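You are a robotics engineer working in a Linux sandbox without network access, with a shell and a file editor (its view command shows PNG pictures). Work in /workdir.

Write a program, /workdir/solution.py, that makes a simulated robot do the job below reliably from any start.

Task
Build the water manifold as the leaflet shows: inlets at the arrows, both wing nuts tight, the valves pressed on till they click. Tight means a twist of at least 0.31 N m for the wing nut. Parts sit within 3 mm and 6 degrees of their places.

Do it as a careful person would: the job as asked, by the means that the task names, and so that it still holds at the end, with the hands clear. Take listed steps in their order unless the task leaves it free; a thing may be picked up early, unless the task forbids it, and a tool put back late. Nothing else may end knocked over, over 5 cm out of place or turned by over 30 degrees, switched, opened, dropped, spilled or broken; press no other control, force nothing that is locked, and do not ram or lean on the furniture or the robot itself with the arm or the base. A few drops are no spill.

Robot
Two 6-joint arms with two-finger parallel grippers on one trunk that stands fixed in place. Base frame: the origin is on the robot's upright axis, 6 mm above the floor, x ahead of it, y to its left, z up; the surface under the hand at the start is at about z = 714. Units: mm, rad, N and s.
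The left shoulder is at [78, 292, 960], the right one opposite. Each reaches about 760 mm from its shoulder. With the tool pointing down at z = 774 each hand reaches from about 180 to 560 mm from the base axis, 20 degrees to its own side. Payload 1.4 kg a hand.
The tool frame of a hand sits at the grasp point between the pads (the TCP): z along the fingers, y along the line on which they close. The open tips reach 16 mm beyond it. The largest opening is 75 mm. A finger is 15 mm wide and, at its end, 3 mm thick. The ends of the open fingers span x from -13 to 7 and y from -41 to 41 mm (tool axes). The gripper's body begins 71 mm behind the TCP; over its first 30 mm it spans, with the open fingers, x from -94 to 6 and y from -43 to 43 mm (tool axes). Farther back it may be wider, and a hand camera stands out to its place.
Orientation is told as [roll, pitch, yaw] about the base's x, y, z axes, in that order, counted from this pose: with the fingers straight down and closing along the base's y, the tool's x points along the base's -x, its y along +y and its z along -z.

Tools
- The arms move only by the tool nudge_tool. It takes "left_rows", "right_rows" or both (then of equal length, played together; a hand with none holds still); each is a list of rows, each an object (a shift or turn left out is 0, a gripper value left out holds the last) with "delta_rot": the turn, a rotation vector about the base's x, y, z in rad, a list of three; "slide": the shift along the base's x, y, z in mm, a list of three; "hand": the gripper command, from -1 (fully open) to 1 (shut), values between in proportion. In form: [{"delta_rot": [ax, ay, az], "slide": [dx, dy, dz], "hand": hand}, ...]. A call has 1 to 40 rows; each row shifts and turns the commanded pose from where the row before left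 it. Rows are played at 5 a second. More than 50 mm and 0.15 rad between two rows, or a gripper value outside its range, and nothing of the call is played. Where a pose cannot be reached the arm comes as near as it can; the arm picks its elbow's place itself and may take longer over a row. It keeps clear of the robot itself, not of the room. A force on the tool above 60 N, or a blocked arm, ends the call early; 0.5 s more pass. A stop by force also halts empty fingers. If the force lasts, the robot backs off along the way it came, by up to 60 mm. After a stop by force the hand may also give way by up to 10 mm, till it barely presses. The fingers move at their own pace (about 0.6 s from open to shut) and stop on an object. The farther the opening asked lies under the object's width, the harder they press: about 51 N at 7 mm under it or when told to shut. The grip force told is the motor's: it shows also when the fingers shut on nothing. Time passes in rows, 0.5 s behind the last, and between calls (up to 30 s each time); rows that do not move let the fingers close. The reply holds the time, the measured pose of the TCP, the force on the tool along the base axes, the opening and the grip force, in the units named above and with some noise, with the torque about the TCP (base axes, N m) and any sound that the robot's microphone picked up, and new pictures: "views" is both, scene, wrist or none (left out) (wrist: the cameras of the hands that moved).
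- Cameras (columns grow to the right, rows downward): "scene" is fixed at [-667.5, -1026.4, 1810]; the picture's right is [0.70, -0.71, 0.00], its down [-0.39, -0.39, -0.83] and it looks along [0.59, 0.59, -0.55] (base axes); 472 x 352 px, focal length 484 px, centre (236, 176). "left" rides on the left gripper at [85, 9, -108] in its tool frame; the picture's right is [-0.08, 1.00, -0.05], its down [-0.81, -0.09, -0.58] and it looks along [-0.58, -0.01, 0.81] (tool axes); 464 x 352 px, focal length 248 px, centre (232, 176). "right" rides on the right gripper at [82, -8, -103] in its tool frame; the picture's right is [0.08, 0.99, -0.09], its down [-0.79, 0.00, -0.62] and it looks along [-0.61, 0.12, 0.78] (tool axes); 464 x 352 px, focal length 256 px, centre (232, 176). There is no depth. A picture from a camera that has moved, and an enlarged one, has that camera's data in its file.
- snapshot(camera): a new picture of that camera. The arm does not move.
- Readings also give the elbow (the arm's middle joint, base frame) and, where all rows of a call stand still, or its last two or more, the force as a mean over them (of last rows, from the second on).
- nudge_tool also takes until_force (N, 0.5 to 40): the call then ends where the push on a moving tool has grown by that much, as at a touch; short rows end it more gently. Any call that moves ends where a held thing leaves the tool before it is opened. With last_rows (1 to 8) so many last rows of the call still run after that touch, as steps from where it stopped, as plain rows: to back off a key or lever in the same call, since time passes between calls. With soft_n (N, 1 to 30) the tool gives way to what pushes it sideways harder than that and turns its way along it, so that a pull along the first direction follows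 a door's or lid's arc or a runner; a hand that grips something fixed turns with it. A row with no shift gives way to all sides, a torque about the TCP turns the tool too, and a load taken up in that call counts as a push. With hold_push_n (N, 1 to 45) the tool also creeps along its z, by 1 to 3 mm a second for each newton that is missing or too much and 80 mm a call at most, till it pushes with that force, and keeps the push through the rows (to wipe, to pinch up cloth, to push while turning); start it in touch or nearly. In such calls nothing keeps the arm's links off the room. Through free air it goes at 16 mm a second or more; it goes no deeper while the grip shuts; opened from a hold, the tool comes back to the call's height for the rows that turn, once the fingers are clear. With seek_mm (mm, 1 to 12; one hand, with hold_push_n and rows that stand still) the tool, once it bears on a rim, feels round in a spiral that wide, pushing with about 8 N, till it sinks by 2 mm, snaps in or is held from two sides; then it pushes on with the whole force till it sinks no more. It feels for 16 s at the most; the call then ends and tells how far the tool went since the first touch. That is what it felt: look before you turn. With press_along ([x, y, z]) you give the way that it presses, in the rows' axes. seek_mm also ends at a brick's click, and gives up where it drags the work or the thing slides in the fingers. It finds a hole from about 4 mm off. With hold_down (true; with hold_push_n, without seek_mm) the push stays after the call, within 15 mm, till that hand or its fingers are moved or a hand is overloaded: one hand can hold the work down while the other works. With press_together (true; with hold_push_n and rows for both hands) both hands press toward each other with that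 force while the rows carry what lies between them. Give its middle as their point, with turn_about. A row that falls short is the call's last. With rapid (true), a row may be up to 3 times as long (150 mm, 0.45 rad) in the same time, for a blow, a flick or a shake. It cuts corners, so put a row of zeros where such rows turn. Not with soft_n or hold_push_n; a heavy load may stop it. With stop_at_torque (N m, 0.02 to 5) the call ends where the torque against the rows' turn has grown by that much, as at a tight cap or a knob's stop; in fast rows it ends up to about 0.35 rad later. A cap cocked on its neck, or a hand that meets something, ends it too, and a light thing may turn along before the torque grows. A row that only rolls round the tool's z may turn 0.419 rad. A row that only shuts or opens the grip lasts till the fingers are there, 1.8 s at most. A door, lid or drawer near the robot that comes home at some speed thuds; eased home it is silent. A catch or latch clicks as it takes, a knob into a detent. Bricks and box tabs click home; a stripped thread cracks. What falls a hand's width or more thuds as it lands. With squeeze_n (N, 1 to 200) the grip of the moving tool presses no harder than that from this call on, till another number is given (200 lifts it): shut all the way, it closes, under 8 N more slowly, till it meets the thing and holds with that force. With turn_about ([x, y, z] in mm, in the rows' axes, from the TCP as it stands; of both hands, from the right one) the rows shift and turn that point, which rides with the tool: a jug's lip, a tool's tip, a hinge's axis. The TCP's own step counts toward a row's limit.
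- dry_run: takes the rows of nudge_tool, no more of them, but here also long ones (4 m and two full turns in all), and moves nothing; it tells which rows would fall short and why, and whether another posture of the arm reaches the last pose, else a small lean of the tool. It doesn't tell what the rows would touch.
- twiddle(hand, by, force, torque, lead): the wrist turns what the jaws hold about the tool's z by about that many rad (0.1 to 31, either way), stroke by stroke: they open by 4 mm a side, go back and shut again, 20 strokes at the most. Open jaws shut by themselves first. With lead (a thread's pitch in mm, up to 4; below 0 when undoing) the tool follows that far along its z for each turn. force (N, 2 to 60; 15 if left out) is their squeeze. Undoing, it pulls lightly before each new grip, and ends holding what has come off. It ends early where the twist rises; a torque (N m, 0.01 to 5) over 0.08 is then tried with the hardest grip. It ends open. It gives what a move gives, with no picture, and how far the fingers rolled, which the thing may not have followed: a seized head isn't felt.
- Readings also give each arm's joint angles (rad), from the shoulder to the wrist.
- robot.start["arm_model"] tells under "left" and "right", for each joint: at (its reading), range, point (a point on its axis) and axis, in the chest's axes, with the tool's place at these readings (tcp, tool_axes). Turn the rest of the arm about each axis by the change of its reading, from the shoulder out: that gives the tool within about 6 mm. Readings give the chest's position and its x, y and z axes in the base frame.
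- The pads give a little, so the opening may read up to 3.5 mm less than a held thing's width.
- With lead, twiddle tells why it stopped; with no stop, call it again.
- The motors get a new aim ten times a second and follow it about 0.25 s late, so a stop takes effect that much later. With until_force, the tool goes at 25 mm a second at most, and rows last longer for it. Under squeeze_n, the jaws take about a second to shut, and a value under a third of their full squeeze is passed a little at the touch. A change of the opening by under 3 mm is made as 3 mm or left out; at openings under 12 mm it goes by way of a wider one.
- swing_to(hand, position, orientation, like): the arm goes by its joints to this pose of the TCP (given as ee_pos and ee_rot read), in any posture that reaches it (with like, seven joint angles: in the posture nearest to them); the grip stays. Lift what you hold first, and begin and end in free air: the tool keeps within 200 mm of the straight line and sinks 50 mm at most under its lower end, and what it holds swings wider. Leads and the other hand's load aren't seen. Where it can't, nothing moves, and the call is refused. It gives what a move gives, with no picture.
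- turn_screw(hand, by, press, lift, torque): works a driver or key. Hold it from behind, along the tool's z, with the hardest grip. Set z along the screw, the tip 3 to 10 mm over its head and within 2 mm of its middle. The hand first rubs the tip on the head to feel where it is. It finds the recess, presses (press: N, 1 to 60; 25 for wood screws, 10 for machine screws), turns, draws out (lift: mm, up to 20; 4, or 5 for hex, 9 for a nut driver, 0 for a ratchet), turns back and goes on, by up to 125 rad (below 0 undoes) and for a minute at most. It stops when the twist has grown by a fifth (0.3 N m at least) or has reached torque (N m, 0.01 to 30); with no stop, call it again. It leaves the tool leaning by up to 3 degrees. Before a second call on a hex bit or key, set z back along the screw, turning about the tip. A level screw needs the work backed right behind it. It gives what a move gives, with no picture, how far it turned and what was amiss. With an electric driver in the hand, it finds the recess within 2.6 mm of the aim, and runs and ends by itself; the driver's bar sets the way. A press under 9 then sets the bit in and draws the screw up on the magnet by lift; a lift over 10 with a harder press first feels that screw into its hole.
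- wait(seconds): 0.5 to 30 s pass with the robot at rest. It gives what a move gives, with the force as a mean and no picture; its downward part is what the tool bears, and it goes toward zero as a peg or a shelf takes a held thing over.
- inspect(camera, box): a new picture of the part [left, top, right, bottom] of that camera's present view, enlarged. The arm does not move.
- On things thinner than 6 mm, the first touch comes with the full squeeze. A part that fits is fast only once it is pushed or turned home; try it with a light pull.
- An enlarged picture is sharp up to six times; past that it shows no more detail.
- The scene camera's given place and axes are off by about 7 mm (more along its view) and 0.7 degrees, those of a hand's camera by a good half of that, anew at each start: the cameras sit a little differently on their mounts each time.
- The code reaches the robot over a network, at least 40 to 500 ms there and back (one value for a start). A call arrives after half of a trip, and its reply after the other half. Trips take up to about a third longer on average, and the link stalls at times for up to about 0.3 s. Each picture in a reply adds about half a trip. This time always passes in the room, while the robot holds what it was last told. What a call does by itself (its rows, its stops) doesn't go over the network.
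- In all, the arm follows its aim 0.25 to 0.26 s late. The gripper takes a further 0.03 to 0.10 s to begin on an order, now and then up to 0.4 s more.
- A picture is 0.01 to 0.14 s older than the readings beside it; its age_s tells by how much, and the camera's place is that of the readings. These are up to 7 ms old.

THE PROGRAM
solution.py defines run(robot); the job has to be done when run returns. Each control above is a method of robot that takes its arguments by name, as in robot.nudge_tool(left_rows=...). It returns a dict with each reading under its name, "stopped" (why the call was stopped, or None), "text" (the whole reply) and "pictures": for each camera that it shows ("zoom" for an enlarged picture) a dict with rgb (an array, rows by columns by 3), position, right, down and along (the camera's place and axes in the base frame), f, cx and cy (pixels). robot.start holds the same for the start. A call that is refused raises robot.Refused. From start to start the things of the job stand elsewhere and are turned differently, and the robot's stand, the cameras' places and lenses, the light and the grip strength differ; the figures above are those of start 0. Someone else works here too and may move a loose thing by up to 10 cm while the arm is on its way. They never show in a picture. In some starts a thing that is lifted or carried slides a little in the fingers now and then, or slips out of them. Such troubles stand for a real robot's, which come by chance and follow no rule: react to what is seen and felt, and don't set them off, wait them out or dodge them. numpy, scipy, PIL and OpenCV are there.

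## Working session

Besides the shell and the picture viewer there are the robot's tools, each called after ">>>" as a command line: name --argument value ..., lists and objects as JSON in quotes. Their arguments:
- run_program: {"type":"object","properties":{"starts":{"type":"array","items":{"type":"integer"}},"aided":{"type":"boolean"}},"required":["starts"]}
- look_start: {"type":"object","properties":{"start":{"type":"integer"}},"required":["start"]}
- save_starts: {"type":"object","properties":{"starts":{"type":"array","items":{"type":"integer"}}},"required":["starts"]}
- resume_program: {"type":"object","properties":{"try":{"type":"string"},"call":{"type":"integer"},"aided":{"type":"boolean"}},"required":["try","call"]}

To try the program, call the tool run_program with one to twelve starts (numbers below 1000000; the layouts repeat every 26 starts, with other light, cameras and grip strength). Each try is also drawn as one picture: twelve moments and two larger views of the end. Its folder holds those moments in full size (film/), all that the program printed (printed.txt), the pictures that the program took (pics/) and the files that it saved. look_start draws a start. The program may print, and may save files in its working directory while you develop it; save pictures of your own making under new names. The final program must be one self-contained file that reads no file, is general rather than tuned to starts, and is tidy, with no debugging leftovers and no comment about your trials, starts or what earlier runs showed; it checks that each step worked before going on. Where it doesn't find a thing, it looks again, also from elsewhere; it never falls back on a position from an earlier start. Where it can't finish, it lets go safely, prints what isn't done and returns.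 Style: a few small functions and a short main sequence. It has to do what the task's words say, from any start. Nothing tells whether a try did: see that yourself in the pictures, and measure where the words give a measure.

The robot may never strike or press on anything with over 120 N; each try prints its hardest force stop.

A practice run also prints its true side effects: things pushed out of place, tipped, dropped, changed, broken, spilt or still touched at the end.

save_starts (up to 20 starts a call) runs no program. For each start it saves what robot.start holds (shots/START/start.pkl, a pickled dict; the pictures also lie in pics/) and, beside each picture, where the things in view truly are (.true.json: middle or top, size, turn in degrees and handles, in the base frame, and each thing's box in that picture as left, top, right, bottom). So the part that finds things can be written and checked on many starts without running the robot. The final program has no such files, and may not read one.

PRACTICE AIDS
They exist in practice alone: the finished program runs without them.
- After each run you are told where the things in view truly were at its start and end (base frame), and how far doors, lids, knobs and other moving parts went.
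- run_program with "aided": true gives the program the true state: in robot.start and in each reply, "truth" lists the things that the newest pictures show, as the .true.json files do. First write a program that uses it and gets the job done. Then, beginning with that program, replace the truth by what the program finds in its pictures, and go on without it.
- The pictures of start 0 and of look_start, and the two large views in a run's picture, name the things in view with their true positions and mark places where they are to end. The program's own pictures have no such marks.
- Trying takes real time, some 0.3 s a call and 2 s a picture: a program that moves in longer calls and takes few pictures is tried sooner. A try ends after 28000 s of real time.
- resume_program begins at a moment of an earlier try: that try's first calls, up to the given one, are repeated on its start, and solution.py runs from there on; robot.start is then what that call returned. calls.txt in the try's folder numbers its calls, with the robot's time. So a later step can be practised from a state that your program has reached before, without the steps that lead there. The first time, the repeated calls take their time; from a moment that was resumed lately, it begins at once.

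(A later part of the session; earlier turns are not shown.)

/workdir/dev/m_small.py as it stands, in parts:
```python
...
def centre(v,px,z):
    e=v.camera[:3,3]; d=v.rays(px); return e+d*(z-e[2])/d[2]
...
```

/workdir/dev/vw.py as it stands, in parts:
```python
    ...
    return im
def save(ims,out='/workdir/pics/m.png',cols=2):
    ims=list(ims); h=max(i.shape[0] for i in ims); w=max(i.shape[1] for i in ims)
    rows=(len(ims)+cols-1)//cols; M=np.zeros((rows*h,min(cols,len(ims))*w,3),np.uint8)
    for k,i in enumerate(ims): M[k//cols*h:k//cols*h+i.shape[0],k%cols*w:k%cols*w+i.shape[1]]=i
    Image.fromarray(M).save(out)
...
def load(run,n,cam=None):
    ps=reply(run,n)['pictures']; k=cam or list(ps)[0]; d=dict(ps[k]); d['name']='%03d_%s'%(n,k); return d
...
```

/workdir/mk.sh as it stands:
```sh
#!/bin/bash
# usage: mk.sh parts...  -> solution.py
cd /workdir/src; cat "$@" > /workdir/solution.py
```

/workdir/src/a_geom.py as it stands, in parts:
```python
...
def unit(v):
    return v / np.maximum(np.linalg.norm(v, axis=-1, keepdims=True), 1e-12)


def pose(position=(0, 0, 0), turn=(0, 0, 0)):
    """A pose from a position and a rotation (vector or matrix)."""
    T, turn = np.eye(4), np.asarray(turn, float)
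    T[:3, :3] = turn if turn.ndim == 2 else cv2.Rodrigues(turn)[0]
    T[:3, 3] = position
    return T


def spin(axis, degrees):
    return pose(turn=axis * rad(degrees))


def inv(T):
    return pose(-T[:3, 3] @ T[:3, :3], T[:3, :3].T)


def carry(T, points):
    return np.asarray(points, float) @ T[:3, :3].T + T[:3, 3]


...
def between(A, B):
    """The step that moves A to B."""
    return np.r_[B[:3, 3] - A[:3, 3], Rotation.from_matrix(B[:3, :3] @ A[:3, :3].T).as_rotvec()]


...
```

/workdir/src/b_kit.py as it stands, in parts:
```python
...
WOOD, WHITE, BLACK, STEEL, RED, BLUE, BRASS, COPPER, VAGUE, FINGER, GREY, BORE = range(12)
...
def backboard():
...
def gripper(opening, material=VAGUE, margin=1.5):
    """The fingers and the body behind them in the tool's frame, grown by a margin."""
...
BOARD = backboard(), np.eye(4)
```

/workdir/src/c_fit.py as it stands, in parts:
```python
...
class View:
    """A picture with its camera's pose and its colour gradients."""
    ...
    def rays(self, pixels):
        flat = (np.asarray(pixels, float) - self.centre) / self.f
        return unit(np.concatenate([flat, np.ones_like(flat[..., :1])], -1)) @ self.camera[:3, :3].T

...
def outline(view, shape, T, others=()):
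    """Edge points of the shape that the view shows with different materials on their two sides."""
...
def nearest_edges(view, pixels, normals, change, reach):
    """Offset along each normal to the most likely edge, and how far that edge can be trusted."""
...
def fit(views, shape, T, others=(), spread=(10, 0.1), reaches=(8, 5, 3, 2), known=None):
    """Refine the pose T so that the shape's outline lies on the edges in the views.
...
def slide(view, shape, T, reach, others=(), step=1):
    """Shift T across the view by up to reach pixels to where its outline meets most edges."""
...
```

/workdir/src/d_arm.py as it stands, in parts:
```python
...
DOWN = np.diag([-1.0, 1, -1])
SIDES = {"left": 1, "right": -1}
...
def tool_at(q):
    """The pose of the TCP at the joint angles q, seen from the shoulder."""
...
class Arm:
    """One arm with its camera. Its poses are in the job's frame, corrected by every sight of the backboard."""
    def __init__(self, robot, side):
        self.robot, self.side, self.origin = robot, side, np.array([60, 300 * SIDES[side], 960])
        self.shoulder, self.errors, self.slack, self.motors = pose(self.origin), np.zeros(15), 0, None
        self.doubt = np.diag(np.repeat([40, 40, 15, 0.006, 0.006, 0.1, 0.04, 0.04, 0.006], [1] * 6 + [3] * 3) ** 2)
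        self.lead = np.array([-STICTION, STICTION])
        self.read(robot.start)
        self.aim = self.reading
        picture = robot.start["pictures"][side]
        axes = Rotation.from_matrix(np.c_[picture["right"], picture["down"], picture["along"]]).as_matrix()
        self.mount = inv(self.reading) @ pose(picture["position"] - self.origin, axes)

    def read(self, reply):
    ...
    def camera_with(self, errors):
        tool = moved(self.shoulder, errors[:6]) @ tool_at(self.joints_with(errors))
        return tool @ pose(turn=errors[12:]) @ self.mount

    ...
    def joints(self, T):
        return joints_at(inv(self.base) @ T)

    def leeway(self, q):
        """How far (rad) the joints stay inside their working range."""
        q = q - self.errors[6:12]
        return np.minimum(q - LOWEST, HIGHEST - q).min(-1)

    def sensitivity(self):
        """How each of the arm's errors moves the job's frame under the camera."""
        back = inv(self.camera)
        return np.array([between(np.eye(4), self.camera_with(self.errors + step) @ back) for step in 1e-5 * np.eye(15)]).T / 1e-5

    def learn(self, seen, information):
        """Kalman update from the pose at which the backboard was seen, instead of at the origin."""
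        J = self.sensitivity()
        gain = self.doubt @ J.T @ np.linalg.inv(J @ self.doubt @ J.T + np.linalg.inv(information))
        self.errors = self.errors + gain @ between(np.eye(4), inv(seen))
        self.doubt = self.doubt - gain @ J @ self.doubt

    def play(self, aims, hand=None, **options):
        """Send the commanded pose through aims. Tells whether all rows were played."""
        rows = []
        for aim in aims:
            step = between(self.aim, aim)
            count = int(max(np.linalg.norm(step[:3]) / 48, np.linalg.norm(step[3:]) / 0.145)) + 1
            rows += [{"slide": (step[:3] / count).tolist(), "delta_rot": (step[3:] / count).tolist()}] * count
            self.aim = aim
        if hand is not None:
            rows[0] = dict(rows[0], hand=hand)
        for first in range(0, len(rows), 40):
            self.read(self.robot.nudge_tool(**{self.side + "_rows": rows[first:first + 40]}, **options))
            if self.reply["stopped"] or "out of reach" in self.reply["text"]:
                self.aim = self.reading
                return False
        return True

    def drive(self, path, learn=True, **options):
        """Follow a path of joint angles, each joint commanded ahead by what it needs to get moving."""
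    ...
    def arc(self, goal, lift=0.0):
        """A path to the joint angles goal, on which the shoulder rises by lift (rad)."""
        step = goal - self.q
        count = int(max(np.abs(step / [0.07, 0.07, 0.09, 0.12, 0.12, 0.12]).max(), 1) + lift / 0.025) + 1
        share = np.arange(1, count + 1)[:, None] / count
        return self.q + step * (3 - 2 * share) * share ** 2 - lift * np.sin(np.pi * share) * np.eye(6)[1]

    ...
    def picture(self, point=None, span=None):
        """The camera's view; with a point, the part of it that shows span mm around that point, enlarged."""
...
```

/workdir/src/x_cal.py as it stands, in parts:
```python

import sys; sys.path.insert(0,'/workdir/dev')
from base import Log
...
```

```bash
cd /workdir && python3 - <<'EOF'
p='/workdir/src/d_arm.py'; s=open(p).read()
old=s[s.index("    def sensitivity(self):"):s.index("    def play(self")]
new='''    def learn(self, seen, information):
        """Kalman update of the arm's errors, from the pose at which the backboard was seen instead of the origin."""
        camera, before, noise = inv(seen) @ self.camera, self.errors, np.linalg.inv(information)
        noise += np.diag(np.repeat([0.1, 0.001], 3) ** 2)
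        for _ in range(3):
            back = inv(self.camera)
            J = np.array([between(np.eye(4), self.camera_with(self.errors + step) @ back) for step in np.eye(15) / 1e5]).T * 1e5
            gain = self.doubt @ J.T @ np.linalg.inv(J @ self.doubt @ J.T + noise)
            self.errors = before + gain @ (between(np.eye(4), camera @ back) + J @ (self.errors - before))
        self.doubt = self.doubt - gain @ J @ self.doubt

'''
s=s.replace(old,new)
s=s.replace("np.repeat([40, 40, 15, 0.006, 0.006, 0.1, 0.04, 0.04, 0.006], [1] * 6 + [3] * 3)","np.repeat([50, 0.006, 0.1, 0.04, 0.006], [3, 2, 1, 6, 3])")
open(p,'w').write(s)
EOF
cat > src/e_see.py <<'EOF'


# ---------------------------------------------------------------- finding things

PARKED = np.array([0.5, -0.45, 1.9, 1.45, 0, 0])
SIGHT = unit(np.array([-0.3, 0, 0.95]))    # the middle of what the camera sees past the fingers, in tool axes


def patches(mask, least):
    """The middles of the mask's patches of at least so many pixels, largest first."""
    _, _, stats, middles = cv2.connectedComponentsWithStats(mask.astype(np.uint8))
    return [middles[i] for i in 1 + np.argsort(-stats[1:, 4]) if stats[i, 4] >= least]


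def on_level(view, pixel, z):
    eye, ray = view.camera[:3, 3], view.rays(pixel)
    return eye + ray * (z - eye[2]) / ray[..., 2:]


def leaning(yaw, lean):
    """The tool's turn when it points down, leans forward by lean and faces yaw (degrees)."""
    return spin(Z, yaw) @ spin(Y, -lean) @ pose(turn=DOWN)


def lookout(arm, target, distance, yaw=0, lean=-15):
    """Joint angles from which the camera sees the target, with the tool turned as nearly as it can as asked."""
    turns = sorted(itertools.product(range(-120, 121, 15), range(-15, 61, 5)),
                   key=lambda t: abs(t[0] - yaw) + 3 * abs(t[1] - lean))
    q = arm.joints(pose(target) @ np.array([leaning(*t) for t in turns]) @ pose(-arm.mount[:3, 3] - SIGHT * distance))
    return q[np.argmax(np.minimum(arm.leeway(q), 0.03))]


def mount_by_fingers(arm, view):
    """The camera's place on the tool as the open fingers in the view tell it, or None."""
    fingers = gripper(arm.opening, FINGER, 0)
    tool = view.camera @ inv(arm.mount)
    tool, share, _ = fit([view], fingers, slide(view, fingers, tool, 20)[0], spread=(6, 0.0001))
    return inv(tool) @ view.camera if share > 0.6 else None


def board_in(arm, view):
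    """The pose of the backboard in a view, looked for round every blue patch that may be its COLD label."""
    hand, fits = [(gripper(arm.opening, margin=8), arm.tool)], []
    for pixel, yaw in itertools.product(patches(view.tones[..., 2] > 0.45, 60)[:4], range(-15, 16, 5)):
        guess = pose(on_level(view, pixel, 750)) @ spin(Z, yaw) @ pose((78, 0, -16))
        fits.append(fit([view], BOARD[0], guess, hand, (30, 0.1), (12, 10, 8, 5, 3, 2)))
    T, share, _ = max(fits, key=lambda f: f[1], default=(None, 0, None))
    return T if share > 0.6 else None


def sight_board(arm, view, others=(), reach=6):
    """Correct the arm's idea of where it is by a view of the backboard."""
    others = [(gripper(arm.opening, margin=3), arm.tool), *others]
    T, _ = slide(view, *BOARD, reach, others)
    T, share, information = fit([view], BOARD[0], T, others, (20, 0.05), (min(reach, 10), 5, 3, 2))
    if share > 0.6:
        arm.learn(T, information)
    return T, share
EOF
cat > dev/dbg.py <<'EOF'
import pickle,os,time
import numpy as np
np.set_printoptions(precision=2,suppress=True,linewidth=200)
class Log:
    """robot wrapper: logs calls (without pictures)"""
    def __init__(s,robot):
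        s.r=robot; s.start=robot.start; s.Refused=robot.Refused; s.n=0; s.f=open('calls.log','a'); s.t=0
    def __getattr__(s,name):
        def f(**kw):
            out=getattr(s.r,name)(**kw); s.n+=1; s.t=out.get('t',s.t)
            k={a:(len(b) if a.endswith('rows') else b) for a,b in kw.items()}
            s.f.write('#%d %s %s\n%s\n'%(s.n,name,k,out['text'] if name not in('snapshot','inspect') else '')); s.f.flush()
            return out
        return f
def note(*a):
    with open('notes.txt','a') as f: print(*a,file=f)
def keep(name,obj):
    os.makedirs('d',exist_ok=True); pickle.dump(obj,open('d/%s.pkl'%name,'wb'))
def vdict(arm,v): return dict(rgb=v.rgb,f=v.f,cx=v.centre[0]+.5,cy=v.centre[1]+.5,camera=v.camera,tool=arm.tool,opening=arm.opening,side=arm.side)
EOF
cat > src/x_survey.py <<'EOF'

import sys; sys.path.insert(0,'/workdir/dev')
from dbg import *
def run(robot):
    rb=Log(robot); arms={s:Arm(rb,s) for s in SIDES}
    park=lambda A:A.drive(A.arc(PARKED*[SIDES[A.side],1,1,1,1,1]))
    for A in arms.values(): park(A); note(A.tool[:3,3])
    for s,A in arms.items():
        k=SIDES[s]
        A.drive(A.arc(lookout(A,(460,0,750),420,-30*k,5)))
        v=A.picture(); keep(s+'_first',vdict(A,v))
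        ms=[m for m in [mount_by_fingers(A,v)] if m is not None]
        if ms: A.mount=ms[0]
        v.camera=A.camera; T=board_in(A,v)
        if T is None: print('NO BOARD',s); park(A); continue
        level=pose(T[:3,3],Z*np.arctan2(T[1,0],T[0,0])); A.shoulder=inv(level)@A.shoulder
        A.learn(inv(level)@T,np.diag(np.repeat([3.,.02],3)**-2))
        for yaw,lean,d in((-30*k,15,260),(50*k,0,300),(-100*k,20,280),(0,40,300),(-30*k,-10,240)):
            A.drive(A.arc(lookout(A,(0,20*k,30),d,yaw,lean))); v=A.picture()
            ms+=[m for m in [mount_by_fingers(A,v)] if m is not None]
            if ms: A.mount[:3,3]=np.median(ms,0)[:3,3]
            v.camera=A.camera; T,q=sight_board(A,v,reach=20)
            note(s,A.tool[:3,3],A.q,'innov',between(np.eye(4),T)*[1,1,1,57,57,57],round(q,2))
        note(np.array(ms)[:,:3,3].std(0),len(ms),A.errors[:3],A.errors[3:]*1e3)
        for i,t in enumerate(((-70,320*k,0),(120,320*k,0),(-220,200*k,0))):
            A.drive(A.arc(lookout(A,t,380))); v=A.picture(); keep(s+'_%d'%i,vdict(A,v))
        park(A)
EOF
./mk.sh a_geom.py b_kit.py c_fit.py d_arm.py e_see.py x_survey.py && python3 -c "
import solution as s, numpy as np
print(s.tool_at(s.PARKED).round(2))"
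```

```text
[[ -0.85  -0.48   0.21 136.82]
 [ -0.47   0.88   0.11  74.74]
 [ -0.24   0.    -0.97  82.83]
 [  0.     0.     0.     1.  ]]
```

>>> run_program --starts '[0]'

```text
start 0: the program ran to its end; ended at 58 s after 24 calls; force stops 0; side effects: none; picture: runs/014_start0/film.png
truly, at the start (base frame, mm): red manifold bar middle [402.0, 173.0, 752.0], turned -178.0 degrees; blue manifold bar middle [415.0, -237.0, 752.0], turned -178.0 degrees; clamp strap middle [426.0, 224.0, 742.0], turned 89.0 degrees; clamp strap middle [455.0, -297.0, 742.0], turned 93.0 degrees; wing nut middle [288.0, 261.0, 736.0], turned -115.0 degrees; wing nut middle [318.0, -321.0, 736.0], turned -37.0 degrees; red valve middle [340.0, 351.0, 724.0], turned -89.0 degrees; red valve middle [457.0, 287.0, 739.0], turned 144.0 degrees; blue valve middle [472.0, -338.0, 756.0], turned -80.0 degrees; blue valve middle [583.0, -347.0, 724.0], turned -16.0 degrees; manifold backboard middle [409.0, -32.0, 763.0], turned -88.0 degrees; manifold job board middle [409.0, -32.0, 726.0], turned -88.0 degrees; work light middle [158.0, -712.0, 882.0], turned -42.0 degrees
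truly, at the end (base frame, mm): red manifold bar middle [402.0, 173.0, 752.0], turned -178.0 degrees; blue manifold bar middle [415.0, -237.0, 752.0], turned -178.0 degrees; clamp strap middle [426.0, 224.0, 742.0], turned 89.0 degrees; clamp strap middle [455.0, -297.0, 742.0], turned 93.0 degrees; wing nut middle [288.0, 261.0, 736.0], turned -115.0 degrees; wing nut middle [318.0, -321.0, 736.0], turned -37.0 degrees; red valve middle [340.0, 351.0, 724.0], turned -89.0 degrees; red valve middle [457.0, 287.0, 739.0], turned 144.0 degrees; blue valve middle [472.0, -338.0, 756.0], turned -80.0 degrees; blue valve middle [583.0, -347.0, 724.0], turned -16.0 degrees; work light battery release button middle [15.0, -784.0, 1029.0], slid to -0.0 (shut 0.0, open 3.0)
truly, parts that move: work light battery release button slides from 0 (shut) to 3 (open) mm: -0 at the start, -0 to -0 on the way, -0 at the end
NO BOARD right
```

```bash
cd /workdir && cat runs/014_start0/notes.txt; cat > dev/eng.py <<'EOF'
import sys,glob,pickle,os,time
from PIL import Image
src=''.join(open(f).read() for f in sorted(glob.glob('/workdir/src/[a-w]_*.py')))
open('/tmp/core_%d.py'%os.getuid(),'w').write(src)
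exec(compile(src,'/tmp/core_%d.py'%os.getuid(),'exec'))
np.set_printoptions(precision=2,suppress=True,linewidth=190)
def vload(path):
    d=pickle.load(open(path,'rb')); v=View(d,d['camera']); v.d=d; v.name=path.split('/')[-3]+' '+path.split('/')[-1][:-4]; return v
def draw(view,items=(),s=1,others=(),gamma=0.7,r=3):
    im=cv2.resize(((view.rgb/255.)**gamma*255).astype(np.uint8),None,fx=s,fy=s,interpolation=cv2.INTER_CUBIC)
    for k,(sh,T) in enumerate(items):
        idx,px,nm,ch=outline(view,sh,T,[o for j,o in enumerate(items) if j!=k]+list(others))
        if not len(idx): continue
        off,tr=nearest_edges(view,px,nm,ch,r)
        for p,o,t in zip(px,off,tr):
            c=(0,255,0) if abs(o)<1.2 and t>0.2 else (255,0,255)
            cv2.circle(im,tuple(np.round(((p+0.5)*s-0.5)*16).astype(int)),10,c,-1,cv2.LINE_AA,4)
    cv2.putText(im,getattr(view,'name',''),(3,12),0,0.45,(255,255,0),1)
    return im
def save(ims,cols=3,out='/workdir/pics/m.png'):
    ims=list(ims); h=max(i.shape[0] for i in ims); w=max(i.shape[1] for i in ims)
    rows=(len(ims)+cols-1)//cols; M=np.zeros((rows*h,min(cols,len(ims))*w,3),np.uint8)
    for k,i in enumerate(ims): M[k//cols*h:k//cols*h+i.shape[0],k%cols*w:k%cols*w+i.shape[1]]=i
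    Image.fromarray(M).save(out)
EOF
cd dev && python3 -c "
from eng import *
vs=[vload(f) for f in sorted(glob.glob('../runs/014*/d/*.pkl'))]
save([draw(v) for v in vs])"
```

```text
[ 195.82  373.45 1043.98]
[ 195.82 -373.24 1043.68]
left [-31.01  28.42 173.34] [-0.78  0.58  1.38  0.93  0.07 -0.26] innov [-2.82  2.62 -1.64  0.01  0.2   0.01] 0.95
left [  9.67  20.38 222.07] [-0.61  0.75  0.92  1.45 -0.08 -1.68] innov [ 0.38 -1.25 -0.6  -0.46 -0.01  0.1 ] 0.93
left [  8.59  81.85 175.66] [-0.6   0.57  1.35  1.11 -0.32  1.16] innov [-1.82 -2.26  1.29 -0.44  0.25 -0.29] 0.91
left [-128.56   12.38  163.68] [-1.18  0.3   1.85  0.71  0.63 -1.11] innov [ 3.4  -1.4   3.62 -0.86 -0.45  0.11] 0.91
left [ -4.65  16.22 163.36] [-0.74  0.9   0.84  1.31  0.01 -0.25] innov [-3.26  0.78 -2.31  0.1   0.58 -0.25] 0.96
[0.06 0.03 0.2 ] 6 [17.53 -7.4  -2.4 ] [ 16.    -1.38 -18.06   0.85 -23.18  -9.58  45.17   0.8  -18.3   -3.72   2.86  -0.73]
```

View /workdir/pics/m.png

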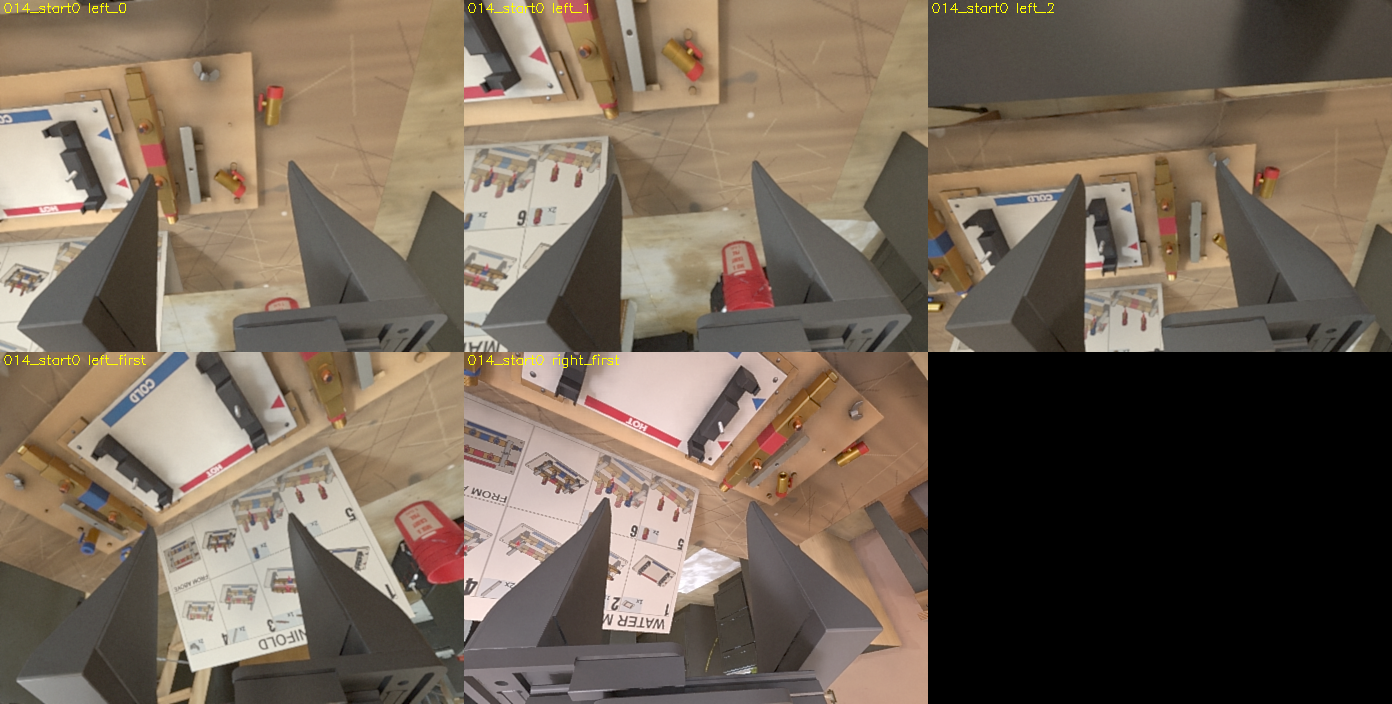

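```bash
cd /workdir && python3 - <<'EOF'
p='/workdir/src/e_see.py'; s=open(p).read()
s=s.replace("SIGHT = unit(np.array([-0.3, 0, 0.95]))    # the middle of what the camera sees past the fingers, in tool axes","SIGHT = unit(np.array([0, -0.3, 1]))    # the middle of what a camera sees past the fingers, in its own axes")
s=s.replace("pose(-arm.mount[:3, 3] - SIGHT * distance)","pose(-carry(arm.mount, SIGHT * distance))")
open(p,'w').write(s)
p='/workdir/src/x_survey.py'; s=open(p).read()
old=s[s.index("        A.drive(A.arc(lookout(A,(460"):s.index("        if T is None")]
new='''        ms=[]
        for t in((400,0,750),(480,0,750),(330,0,750)):
            A.drive(A.arc(lookout(A,t,400,-30*k,5)))
            v=A.picture(); keep(s+'_first',vdict(A,v))
            ms+=[m for m in [mount_by_fingers(A,v)] if m is not None]
            if ms: A.mount[:3,3]=np.median(ms,0)[:3,3]
            v.camera=A.camera; T=board_in(A,v)
            if T is not None: break
            print('again',s)
'''
s=s.replace(old,new).replace(",(-220,200*k,0))",")")
open(p,'w').write(s)
EOF
./mk.sh a_geom.py b_kit.py c_fit.py d_arm.py e_see.py x_survey.py
```

```text
(no output)
```

>>> run_program --starts '[0,1,2,3,4,5,6,7,8,9,10,11]'

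```text
start 0: the program ran to its end; ended at 67 s after 28 calls; force stops 0; side effects: none; picture: runs/015_start0/film.png
truly, at the start (base frame, mm): red manifold bar middle [402.0, 173.0, 752.0], turned -178.0 degrees; blue manifold bar middle [415.0, -237.0, 752.0], turned -178.0 degrees; clamp strap middle [426.0, 224.0, 742.0], turned 89.0 degrees; clamp strap middle [455.0, -297.0, 742.0], turned 93.0 degrees; wing nut middle [288.0, 261.0, 736.0], turned -115.0 degrees; wing nut middle [318.0, -321.0, 736.0], turned -37.0 degrees; red valve middle [340.0, 351.0, 724.0], turned -89.0 degrees; red valve middle [457.0, 287.0, 739.0], turned 144.0 degrees; blue valve middle [472.0, -338.0, 756.0], turned -80.0 degrees; blue valve middle [583.0, -347.0, 724.0], turned -16.0 degrees; manifold backboard middle [409.0, -32.0, 763.0], turned -88.0 degrees; manifold job board middle [409.0, -32.0, 726.0], turned -88.0 degrees; work light middle [158.0, -712.0, 882.0], turned -42.0 degrees
truly, at the end (base frame, mm): red manifold bar middle [402.0, 173.0, 752.0], turned -178.0 degrees; blue manifold bar middle [415.0, -237.0, 752.0], turned -178.0 degrees; clamp strap middle [426.0, 224.0, 742.0], turned 89.0 degrees; clamp strap middle [455.0, -297.0, 742.0], turned 93.0 degrees; wing nut middle [318.0, -321.0, 736.0], turned -37.0 degrees; red valve middle [340.0, 351.0, 724.0], turned -89.0 degrees; red valve middle [457.0, 287.0, 739.0], turned 144.0 degrees; blue valve middle [472.0, -338.0, 756.0], turned -80.0 degrees; blue valve middle [583.0, -347.0, 724.0], turned -16.0 degrees; work light battery release button middle [15.0, -784.0, 1029.0], slid to -0.0 (shut 0.0, open 3.0)
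truly, parts that move: work light battery release button slides from 0 (shut) to 3 (open) mm: -0 at the start, -0 to -0 on the way, -0 at the end
again left
again right
again right
again right
NO BOARD right

start 1: the program ran to its end; ended at 74 s after 30 calls; force stops 0; side effects: none; picture: runs/015_start1/film.png
truly, at the start (base frame, mm): red manifold bar middle [489.0, 123.0, 750.0], turned -177.0 degrees; blue manifold bar middle [512.0, -286.0, 750.0], turned -177.0 degrees; clamp strap middle [530.0, 195.0, 740.0], turned 81.0 degrees; clamp strap middle [560.0, -341.0, 740.0], turned -95.0 degrees; wing nut middle [422.0, 320.0, 719.0], turned 93.0 degrees; wing nut middle [393.0, -363.0, 734.0], turned -30.0 degrees; red valve middle [504.0, 277.0, 736.0], turned 57.0 degrees; red valve middle [561.0, 306.0, 725.0], turned 124.0 degrees; blue valve middle [552.0, -384.0, 754.0], turned -70.0 degrees; blue valve middle [610.0, -380.0, 754.0], turned -99.0 degrees; work light middle [266.0, -767.0, 881.0], turned -41.0 degrees
truly, at the end (base frame, mm): red manifold bar middle [489.0, 123.0, 750.0], turned -177.0 degrees; blue manifold bar middle [512.0, -286.0, 750.0], turned -177.0 degrees; clamp strap middle [530.0, 195.0, 740.0], turned 81.0 degrees; clamp strap middle [560.0, -341.0, 740.0], turned -95.0 degrees; wing nut middle [422.0, 320.0, 719.0], turned 93.0 degrees; wing nut middle [393.0, -363.0, 734.0], turned -30.0 degrees; red valve middle [504.0, 277.0, 736.0], turned 57.0 degrees; red valve middle [561.0, 306.0, 725.0], turned 124.0 degrees; blue valve middle [552.0, -384.0, 754.0], turned -70.0 degrees; blue valve middle [610.0, -380.0, 754.0], turned -99.0 degrees
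again left
again left
again right
again right
again right
NO BOARD right

start 2: the program ran to its end; ended at 90 s after 44 calls; force stops 0; side effects: none; picture: runs/015_start2/film.png
truly, at the start (base frame, mm): red manifold bar middle [421.0, 71.0, 755.0], turned 175.0 degrees; blue manifold bar middle [384.0, -338.0, 755.0], turned 175.0 degrees; clamp strap middle [489.0, 109.0, 745.0], turned -95.0 degrees; clamp strap middle [428.0, -404.0, 742.0], turned -73.0 degrees; wing nut middle [352.0, 250.0, 724.0], turned -111.0 degrees; wing nut middle [291.0, -407.0, 739.0], turned 7.0 degrees; red valve middle [422.0, 272.0, 727.0], turned 93.0 degrees; red valve middle [498.0, 238.0, 734.0], turned 106.0 degrees; blue valve middle [399.0, -473.0, 759.0], turned -98.0 degrees; blue valve middle [457.0, -466.0, 759.0], turned -82.0 degrees; manifold backboard middle [402.0, -134.0, 767.0], turned -95.0 degrees; manifold job board middle [402.0, -134.0, 729.0], turned -95.0 degrees
truly, at the end (base frame, mm): red manifold bar middle [421.0, 71.0, 755.0], turned 175.0 degrees; blue manifold bar middle [384.0, -338.0, 755.0], turned 175.0 degrees; clamp strap middle [489.0, 109.0, 745.0], turned -95.0 degrees; clamp strap middle [428.0, -404.0, 742.0], turned -73.0 degrees; wing nut middle [291.0, -407.0, 739.0], turned 7.0 degrees; red valve middle [422.0, 272.0, 727.0], turned 93.0 degrees; red valve middle [498.0, 238.0, 734.0], turned 106.0 degrees; blue valve middle [399.0, -473.0, 759.0], turned -98.0 degrees; blue valve middle [457.0, -466.0, 759.0], turned -82.0 degrees; manifold backboard middle [402.0, -134.0, 767.0], turned -95.0 degrees
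again left
again left
again right
again right

start 3: the program ran to its end; ended at 61 s after 26 calls; force stops 0; side effects: none; picture: runs/015_start3/film.png
truly, at the start (base frame, mm): red manifold bar middle [511.0, 264.0, 760.0], turned -174.0 degrees; blue manifold bar middle [555.0, -144.0, 760.0], turned -174.0 degrees; clamp strap middle [531.0, 322.0, 749.0], turned 98.0 degrees; clamp strap middle [601.0, -193.0, 749.0], turned 90.0 degrees; wing nut middle [416.0, 373.0, 743.0], turned 152.0 degrees; wing nut middle [529.0, -248.0, 743.0], turned -143.0 degrees; red valve middle [538.0, 442.0, 731.0], turned -85.0 degrees; red valve middle [586.0, 451.0, 738.0], turned 110.0 degrees; blue valve middle [603.0, -230.0, 763.0], turned -80.0 degrees; blue valve middle [746.0, -266.0, 731.0], turned 160.0 degrees; work light middle [334.0, -637.0, 890.0], turned -38.0 degrees
truly, at the end (base frame, mm): red manifold bar middle [511.0, 264.0, 760.0], turned -174.0 degrees; blue manifold bar middle [555.0, -144.0, 760.0], turned -174.0 degrees; clamp strap middle [531.0, 322.0, 749.0], turned 98.0 degrees; clamp strap middle [601.0, -193.0, 749.0], turned 90.0 degrees; wing nut middle [416.0, 373.0, 743.0], turned 152.0 degrees; wing nut middle [529.0, -248.0, 743.0], turned -143.0 degrees; red valve middle [538.0, 442.0, 731.0], turned -85.0 degrees; red valve middle [586.0, 451.0, 738.0], turned 110.0 degrees; blue valve middle [603.0, -230.0, 763.0], turned -80.0 degrees; blue valve middle [746.0, -266.0, 731.0], turned 160.0 degrees; work light middle [334.0, -637.0, 890.0], turned -38.0 degrees
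again left
again left
again left
NO BOARD left

start 4: the program ran to its end; ended at 98 s after 38 calls; force stops 0; side effects: none; picture: runs/015_start4/film.png
truly, at the start (base frame, mm): red manifold bar middle [416.0, 129.0, 761.0], turned -176.0 degrees; blue manifold bar middle [443.0, -280.0, 761.0], turned -176.0 degrees; clamp strap middle [452.0, 204.0, 750.0], turned 92.0 degrees; clamp strap middle [497.0, -331.0, 750.0], turned -92.0 degrees; wing nut middle [348.0, 297.0, 730.0], turned -123.0 degrees; wing nut middle [359.0, -329.0, 745.0], turned -25.0 degrees; red valve middle [423.0, 276.0, 747.0], turned -6.0 degrees; red valve middle [470.0, 313.0, 732.0], turned 116.0 degrees; blue valve middle [472.0, -407.0, 764.0], turned -99.0 degrees; blue valve middle [549.0, -439.0, 744.0], turned -87.0 degrees; manifold backboard middle [429.0, -75.0, 772.0], turned -86.0 degrees; manifold job board middle [429.0, -75.0, 735.0], turned -86.0 degrees; manifold leaflet middle [702.0, -159.0, 855.0], turned -83.0 degrees
truly, at the end (base frame, mm): red manifold bar middle [416.0, 129.0, 761.0], turned -176.0 degrees; blue manifold bar middle [443.0, -280.0, 761.0], turned -176.0 degrees; clamp strap middle [452.0, 204.0, 750.0], turned 92.0 degrees; clamp strap middle [497.0, -331.0, 750.0], turned -92.0 degrees; wing nut middle [359.0, -329.0, 745.0], turned -25.0 degrees; red valve middle [423.0, 276.0, 747.0], turned -6.0 degrees; red valve middle [470.0, 313.0, 732.0], turned 116.0 degrees; blue valve middle [472.0, -407.0, 764.0], turned -99.0 degrees; blue valve middle [549.0, -439.0, 744.0], turned -87.0 degrees
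again left

start 5: the program ran to its end; ended at 54 s after 26 calls; force stops 0; side effects: none; picture: runs/015_start5/film.png
truly, at the start (base frame, mm): red manifold bar middle [520.0, 107.0, 765.0], turned 179.0 degrees; blue manifold bar middle [511.0, -303.0, 765.0], turned 179.0 degrees; clamp strap middle [567.0, 155.0, 755.0], turned 81.0 degrees; clamp strap middle [555.0, -361.0, 755.0], turned -77.0 degrees; wing nut middle [454.0, 213.0, 749.0], turned 8.0 degrees; wing nut middle [425.0, -355.0, 749.0], turned 127.0 degrees; red valve middle [495.0, 299.0, 737.0], turned 175.0 degrees; red valve middle [584.0, 226.0, 752.0], turned 178.0 degrees; blue valve middle [549.0, -398.0, 769.0], turned -77.0 degrees; blue valve middle [674.0, -406.0, 737.0], turned -20.0 degrees; work light middle [229.0, -764.0, 895.0], turned -45.0 degrees
truly, at the end (base frame, mm): red manifold bar middle [520.0, 107.0, 765.0], turned 179.0 degrees; blue manifold bar middle [511.0, -303.0, 765.0], turned 179.0 degrees; clamp strap middle [567.0, 155.0, 755.0], turned 81.0 degrees; clamp strap middle [555.0, -361.0, 755.0], turned -77.0 degrees; wing nut middle [454.0, 213.0, 749.0], turned 8.0 degrees; wing nut middle [425.0, -355.0, 749.0], turned 127.0 degrees; red valve middle [495.0, 299.0, 737.0], turned 175.0 degrees; red valve middle [584.0, 226.0, 752.0], turned 178.0 degrees; blue valve middle [549.0, -398.0, 769.0], turned -77.0 degrees; blue valve middle [674.0, -406.0, 737.0], turned -20.0 degrees
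again right
again right
again right
NO BOARD right

start 6: the program ran to its end; ended at 88 s after 38 calls; force stops 0; side effects: none; picture: runs/015_start6/film.png
truly, at the start (base frame, mm): red manifold bar middle [410.0, 222.0, 752.0], turned -175.0 degrees; blue manifold bar middle [444.0, -186.0, 752.0], turned -175.0 degrees; clamp strap middle [446.0, 276.0, 742.0], turned -76.0 degrees; clamp strap middle [500.0, -227.0, 742.0], turned 96.0 degrees; wing nut middle [287.0, 323.0, 736.0], turned -103.0 degrees; wing nut middle [394.0, -252.0, 736.0], turned 143.0 degrees; red valve middle [411.0, 325.0, 739.0], turned 37.0 degrees; red valve middle [501.0, 403.0, 724.0], turned -78.0 degrees; blue valve middle [499.0, -282.0, 756.0], turned -63.0 degrees; blue valve middle [539.0, -389.0, 724.0], turned 74.0 degrees; work light middle [210.0, -673.0, 883.0], turned -39.0 degrees; manifold backboard middle [427.0, 18.0, 764.0], turned -85.0 degrees; manifold job board middle [427.0, 18.0, 726.0], turned -85.0 degrees
truly, at the end (base frame, mm): red manifold bar middle [410.0, 222.0, 752.0], turned -175.0 degrees; blue manifold bar middle [444.0, -186.0, 752.0], turned -175.0 degrees; clamp strap middle [446.0, 276.0, 742.0], turned -76.0 degrees; clamp strap middle [500.0, -227.0, 742.0], turned 96.0 degrees; wing nut middle [287.0, 323.0, 736.0], turned -103.0 degrees; wing nut middle [394.0, -252.0, 736.0], turned 143.0 degrees; red valve middle [411.0, 325.0, 739.0], turned 37.0 degrees; red valve middle [501.0, 403.0, 724.0], turned -78.0 degrees; blue valve middle [499.0, -282.0, 756.0], turned -63.0 degrees; blue valve middle [539.0, -389.0, 724.0], turned 74.0 degrees; work light middle [210.0, -673.0, 883.0], turned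 -39.0 degrees
again left

start 7: the program ran to its end; ended at 41 s after 16 calls; force stops 0; side effects: none; picture: runs/015_start7/film.png
truly, at the start (base frame, mm): red manifold bar middle [528.0, 140.0, 756.0], turned -175.0 degrees; blue manifold bar middle [564.0, -269.0, 756.0], turned -175.0 degrees; clamp strap middle [565.0, 220.0, 745.0], turned 129.0 degrees; clamp strap middle [618.0, -311.0, 745.0], turned 96.0 degrees; wing nut middle [425.0, 261.0, 740.0], turned -111.0 degrees; wing nut middle [484.0, -331.0, 740.0], turned -171.0 degrees; red valve middle [476.0, 332.0, 727.0], turned 168.0 degrees; red valve middle [545.0, 354.0, 727.0], turned -69.0 degrees; blue valve middle [585.0, -402.0, 759.0], turned -70.0 degrees; blue valve middle [684.0, -436.0, 727.0], turned -81.0 degrees; manifold backboard middle [546.0, -64.0, 767.0], turned -85.0 degrees; manifold job board middle [546.0, -64.0, 730.0], turned -85.0 degrees; work light middle [333.0, -757.0, 886.0], turned -39.0 degrees
truly, at the end (base frame, mm): red manifold bar middle [528.0, 140.0, 756.0], turned -175.0 degrees; blue manifold bar middle [564.0, -269.0, 756.0], turned -175.0 degrees; clamp strap middle [565.0, 220.0, 745.0], turned 129.0 degrees; clamp strap middle [618.0, -311.0, 745.0], turned 96.0 degrees; wing nut middle [425.0, 261.0, 740.0], turned -111.0 degrees; wing nut middle [484.0, -331.0, 740.0], turned -171.0 degrees; red valve middle [476.0, 332.0, 727.0], turned 168.0 degrees; red valve middle [545.0, 354.0, 727.0], turned -69.0 degrees; blue valve middle [585.0, -402.0, 759.0], turned -70.0 degrees; blue valve middle [684.0, -436.0, 727.0], turned -81.0 degrees
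again left
again left
again left
NO BOARD left
again right
again right
again right
NO BOARD right

start 8: the program ran to its end; ended at 68 s after 26 calls; force stops 0; side effects: none; picture: runs/015_start8/film.png
truly, at the start (base frame, mm): red manifold bar middle [442.0, -228.0, 754.0], turned 179.0 degrees; blue manifold bar middle [447.0, 181.0, 754.0], turned 179.0 degrees; clamp strap middle [473.0, 244.0, 743.0], turned 101.0 degrees; clamp strap middle [457.0, -289.0, 742.0], turned 97.0 degrees; wing nut middle [376.0, 307.0, 738.0], turned -27.0 degrees; wing nut middle [357.0, -318.0, 738.0], turned 14.0 degrees; red valve middle [490.0, 371.0, 725.0], turned -35.0 degrees; red valve middle [595.0, 365.0, 725.0], turned 25.0 degrees; blue valve middle [468.0, -362.0, 757.0], turned -96.0 degrees; blue valve middle [630.0, -342.0, 725.0], turned 160.0 degrees; manifold backboard middle [445.0, -24.0, 765.0], turned -91.0 degrees; manifold job board middle [445.0, -24.0, 728.0], turned -91.0 degrees
truly, at the end (base frame, mm): red manifold bar middle [442.0, -228.0, 754.0], turned 179.0 degrees; blue manifold bar middle [447.0, 181.0, 754.0], turned 179.0 degrees; clamp strap middle [473.0, 244.0, 743.0], turned 101.0 degrees; clamp strap middle [457.0, -289.0, 742.0], turned 97.0 degrees; wing nut middle [376.0, 307.0, 738.0], turned -27.0 degrees; wing nut middle [357.0, -318.0, 738.0], turned 14.0 degrees; red valve middle [490.0, 371.0, 725.0], turned -35.0 degrees; red valve middle [595.0, 365.0, 725.0], turned 25.0 degrees; blue valve middle [468.0, -362.0, 757.0], turned -96.0 degrees; blue valve middle [630.0, -342.0, 725.0], turned 160.0 degrees; work light middle [164.0, -692.0, 884.0], turned -45.0 degrees
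again right
again right
again right
NO BOARD right

start 9: the program ran to its end; ended at 93 s after 38 calls; force stops 0; side effects: none; picture: runs/015_start9/film.png
truly, at the start (base frame, mm): red manifold bar middle [526.0, -217.0, 750.0], turned -178.0 degrees; blue manifold bar middle [512.0, 192.0, 750.0], turned -178.0 degrees; clamp strap middle [533.0, 255.0, 739.0], turned 102.0 degrees; clamp strap middle [573.0, -273.0, 739.0], turned -88.0 degrees; wing nut middle [424.0, 332.0, 734.0], turned -91.0 degrees; wing nut middle [496.0, -351.0, 736.0], turned -147.0 degrees; red valve middle [535.0, 387.0, 721.0], turned -50.0 degrees; red valve middle [596.0, 371.0, 721.0], turned -117.0 degrees; blue valve middle [560.0, -333.0, 753.0], turned -88.0 degrees; blue valve middle [668.0, -328.0, 733.0], turned 36.0 degrees; work light middle [269.0, -693.0, 880.0], turned -42.0 degrees
truly, at the end (base frame, mm): red manifold bar middle [526.0, -217.0, 750.0], turned -178.0 degrees; blue manifold bar middle [512.0, 192.0, 750.0], turned -178.0 degrees; clamp strap middle [533.0, 255.0, 739.0], turned 102.0 degrees; clamp strap middle [573.0, -273.0, 739.0], turned -88.0 degrees; wing nut middle [496.0, -351.0, 736.0], turned -147.0 degrees; red valve middle [535.0, 387.0, 721.0], turned -50.0 degrees; red valve middle [596.0, 371.0, 721.0], turned -117.0 degrees; blue valve middle [560.0, -333.0, 753.0], turned -88.0 degrees; blue valve middle [668.0, -328.0, 733.0], turned 36.0 degrees; work light middle [269.0, -693.0, 880.0], turned -42.0 degrees
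again right

start 10: the program ran to its end; ended at 61 s after 26 calls; force stops 0; side effects: none; picture: runs/015_start10/film.png
truly, at the start (base frame, mm): red manifold bar middle [516.0, 119.0, 753.0], turned 177.0 degrees; blue manifold bar middle [495.0, -290.0, 753.0], turned 177.0 degrees; clamp strap middle [561.0, 164.0, 743.0], turned 95.0 degrees; clamp strap middle [516.0, -347.0, 743.0], turned 89.0 degrees; wing nut middle [460.0, 258.0, 737.0], turned 101.0 degrees; wing nut middle [418.0, -329.0, 737.0], turned 164.0 degrees; red valve middle [553.0, 214.0, 741.0], turned 55.0 degrees; red valve middle [599.0, 303.0, 725.0], turned 151.0 degrees; blue valve middle [515.0, -424.0, 757.0], turned -104.0 degrees; blue valve middle [588.0, -396.0, 757.0], turned -83.0 degrees; work light middle [199.0, -742.0, 884.0], turned -47.0 degrees
truly, at the end (base frame, mm): red manifold bar middle [516.0, 119.0, 753.0], turned 177.0 degrees; blue manifold bar middle [495.0, -290.0, 753.0], turned 177.0 degrees; clamp strap middle [561.0, 164.0, 743.0], turned 95.0 degrees; clamp strap middle [516.0, -347.0, 743.0], turned 89.0 degrees; wing nut middle [460.0, 258.0, 737.0], turned 101.0 degrees; wing nut middle [418.0, -329.0, 737.0], turned 164.0 degrees; red valve middle [553.0, 214.0, 741.0], turned 55.0 degrees; red valve middle [599.0, 303.0, 725.0], turned 151.0 degrees; blue valve middle [515.0, -424.0, 757.0], turned -104.0 degrees; blue valve middle [588.0, -396.0, 757.0], turned -83.0 degrees
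truly, parts that move: work light switch turns from -25 (shut) to 25 (open) degrees: 25 at the start, 25 to 25 on the way, 25 at the end
again right
again right
again right
NO BOARD right

start 11: the program ran to its end; ended at 71 s after 28 calls; force stops 0; side effects: none; picture: runs/015_start11/film.png
truly, at the start (base frame, mm): red manifold bar middle [408.0, 257.0, 764.0], turned -179.0 degrees; blue manifold bar middle [413.0, -153.0, 764.0], turned -179.0 degrees; clamp strap middle [430.0, 306.0, 754.0], turned 86.0 degrees; clamp strap middle [459.0, -209.0, 754.0], turned 90.0 degrees; wing nut middle [367.0, 424.0, 733.0], turned -151.0 degrees; wing nut middle [324.0, -229.0, 748.0], turned -165.0 degrees; red valve middle [411.0, 361.0, 751.0], turned -45.0 degrees; red valve middle [526.0, 433.0, 739.0], turned 115.0 degrees; blue valve middle [393.0, -256.0, 751.0], turned -169.0 degrees; blue valve middle [536.0, -283.0, 750.0], turned 80.0 degrees; manifold backboard middle [410.0, 52.0, 776.0], turned -89.0 degrees; manifold job board middle [410.0, 52.0, 738.0], turned -89.0 degrees
truly, at the end (base frame, mm): red manifold bar middle [408.0, 257.0, 764.0], turned -179.0 degrees; blue manifold bar middle [413.0, -153.0, 764.0], turned -179.0 degrees; clamp strap middle [430.0, 306.0, 754.0], turned 86.0 degrees; clamp strap middle [459.0, -209.0, 754.0], turned 90.0 degrees; wing nut middle [324.0, -229.0, 748.0], turned -165.0 degrees; red valve middle [411.0, 361.0, 751.0], turned -45.0 degrees; red valve middle [526.0, 433.0, 739.0], turned 115.0 degrees; blue valve middle [393.0, -256.0, 751.0], turned -169.0 degrees; blue valve middle [536.0, -283.0, 750.0], turned 80.0 degrees; work light battery middle [52.0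, -726.0, 1041.0], turned -43.0 degrees; work light middle [146.0, -623.0, 895.0], turned -43.0 degrees
again left
again left
again left
NO BOARD left
again right
```

```bash
cd /workdir/dev && python3 -c "
from eng import *
vs=[vload('../runs/015_start%d/d/%s_first.pkl'%a) for a in((0,'right'),(1,'right'),(3,'left'),(7,'left'),(8,'right'),(11,'left'))]
ims=[]
for v in vs:
    im=draw(v); m=v.tones[...,2]>.45; im[m]=(0,255,255); ims.append(im); print([p.round() for p in patches(m,60)[:5]])
save(ims)"
```

```text
[array([27., 53.]), array([174.,  63.]), array([233.,  95.])]
[array([ 7., 80.]), array([126.,  94.]), array([180., 123.])]
[array([332., 114.]), array([279., 144.]), array([231., 207.])]
[array([257., 169.]), array([207., 246.]), array([227., 195.])]
[array([154.,  70.]), array([255., 171.]), array([210., 104.])]
[array([290.,  63.]), array([230.,  99.]), array([180., 175.]), array([371.,  46.])]
```

View /workdir/pics/m.png

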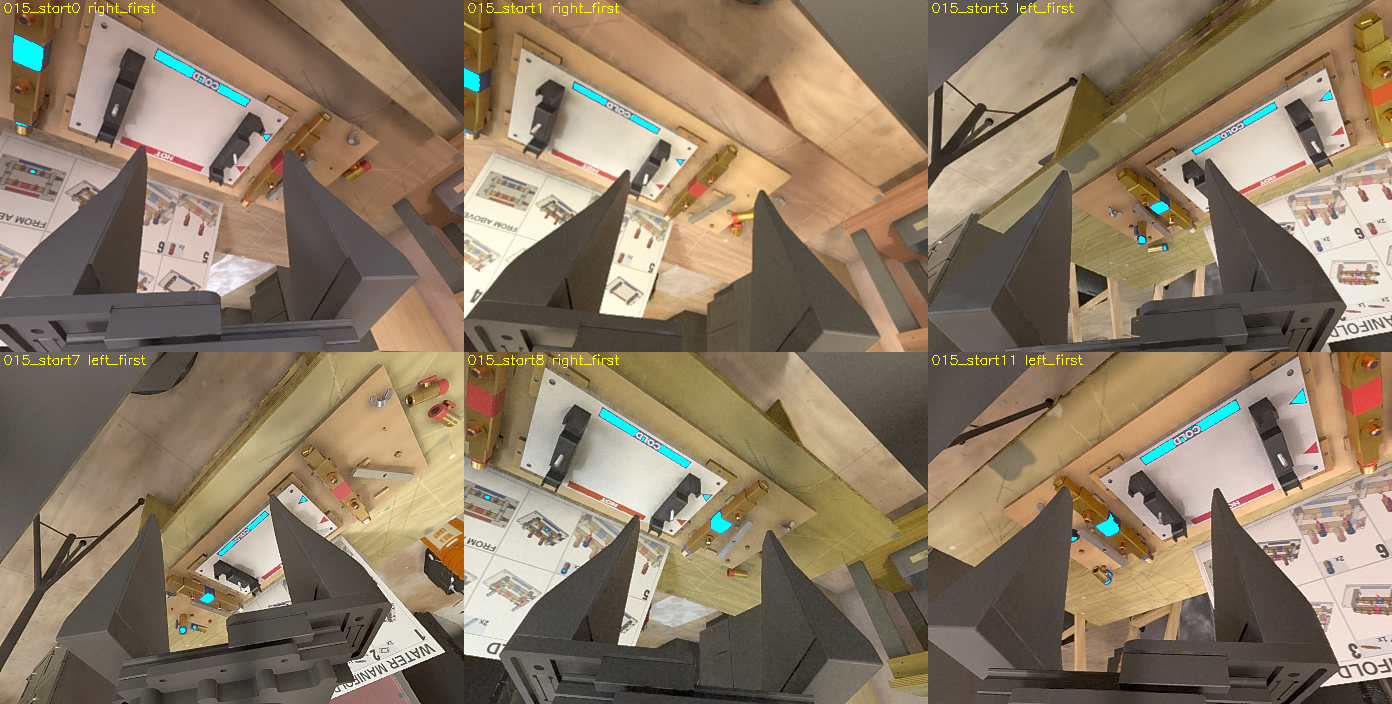

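```bash
cd /workdir && python3 - <<'EOF'
p='/workdir/src/e_see.py'; s=open(p).read()
old=s[s.index("def board_in("):s.index("    T, share, _ = max(fits")]
new='''def board_in(arm, view):
    """The pose of the backboard in a view, or None. Any two blue patches may be the ends of its COLD label."""
    hand, fits, eye = [(gripper(arm.opening, margin=4), arm.tool)], [], view.camera[:3, 3]
    ends = [on_level(view, pixel, 750) - eye for pixel in patches(view.tones[..., 2] > 0.45, 40)[:6]]
    for a, b in itertools.permutations(ends, 2):
        scale = 96 / np.linalg.norm(b - a)
        if 0.7 < scale < 1.4:
            guess = pose(eye + scale * (a + b) / 2, Z * np.arctan2(a[0] - b[0], b[1] - a[1])) @ pose((78, 0, -16))
            fits.append(fit([view], BOARD[0], guess, hand, (30, 0.1), (12, 10, 8, 5, 3, 2)))
'''
s=s.replace(old,new)
open(p,'w').write(s)
EOF
cd dev && cat > t1.py <<'EOF'
from eng import *
import types
out=[]
for f in sorted(glob.glob('../runs/015*/d/*_first.pkl')):
    v=vload(f); A=types.SimpleNamespace(opening=75,tool=v.d['tool']); t=time.time(); T=board_in(A,v)
    out.append(None if T is None else round(fit([v],BOARD[0],T,[(gripper(75,margin=4),A.tool)],reaches=(2,))[1],2))
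print(out,time.time()-t)
vs=[vload(f) for f in sorted(glob.glob('../runs/015*/d/*_[01].pkl'))]
print(len(vs))
save([draw(v,s=.75) for v in vs[:20]],cols=4)
EOF
python3 t1.py
```

```text
[0.94, 0.92, 0.96, 0.89, 0.9, 0.9, 0.96, 0.92, 0.9, None, 0.93, 0.91, 0.94, 0.95, 0.93, 0.95, 0.96, 0.96, 0.96, 0.92, 0.95, 0.93, 0.9, 0.92] 0.12010002136230469
30
```

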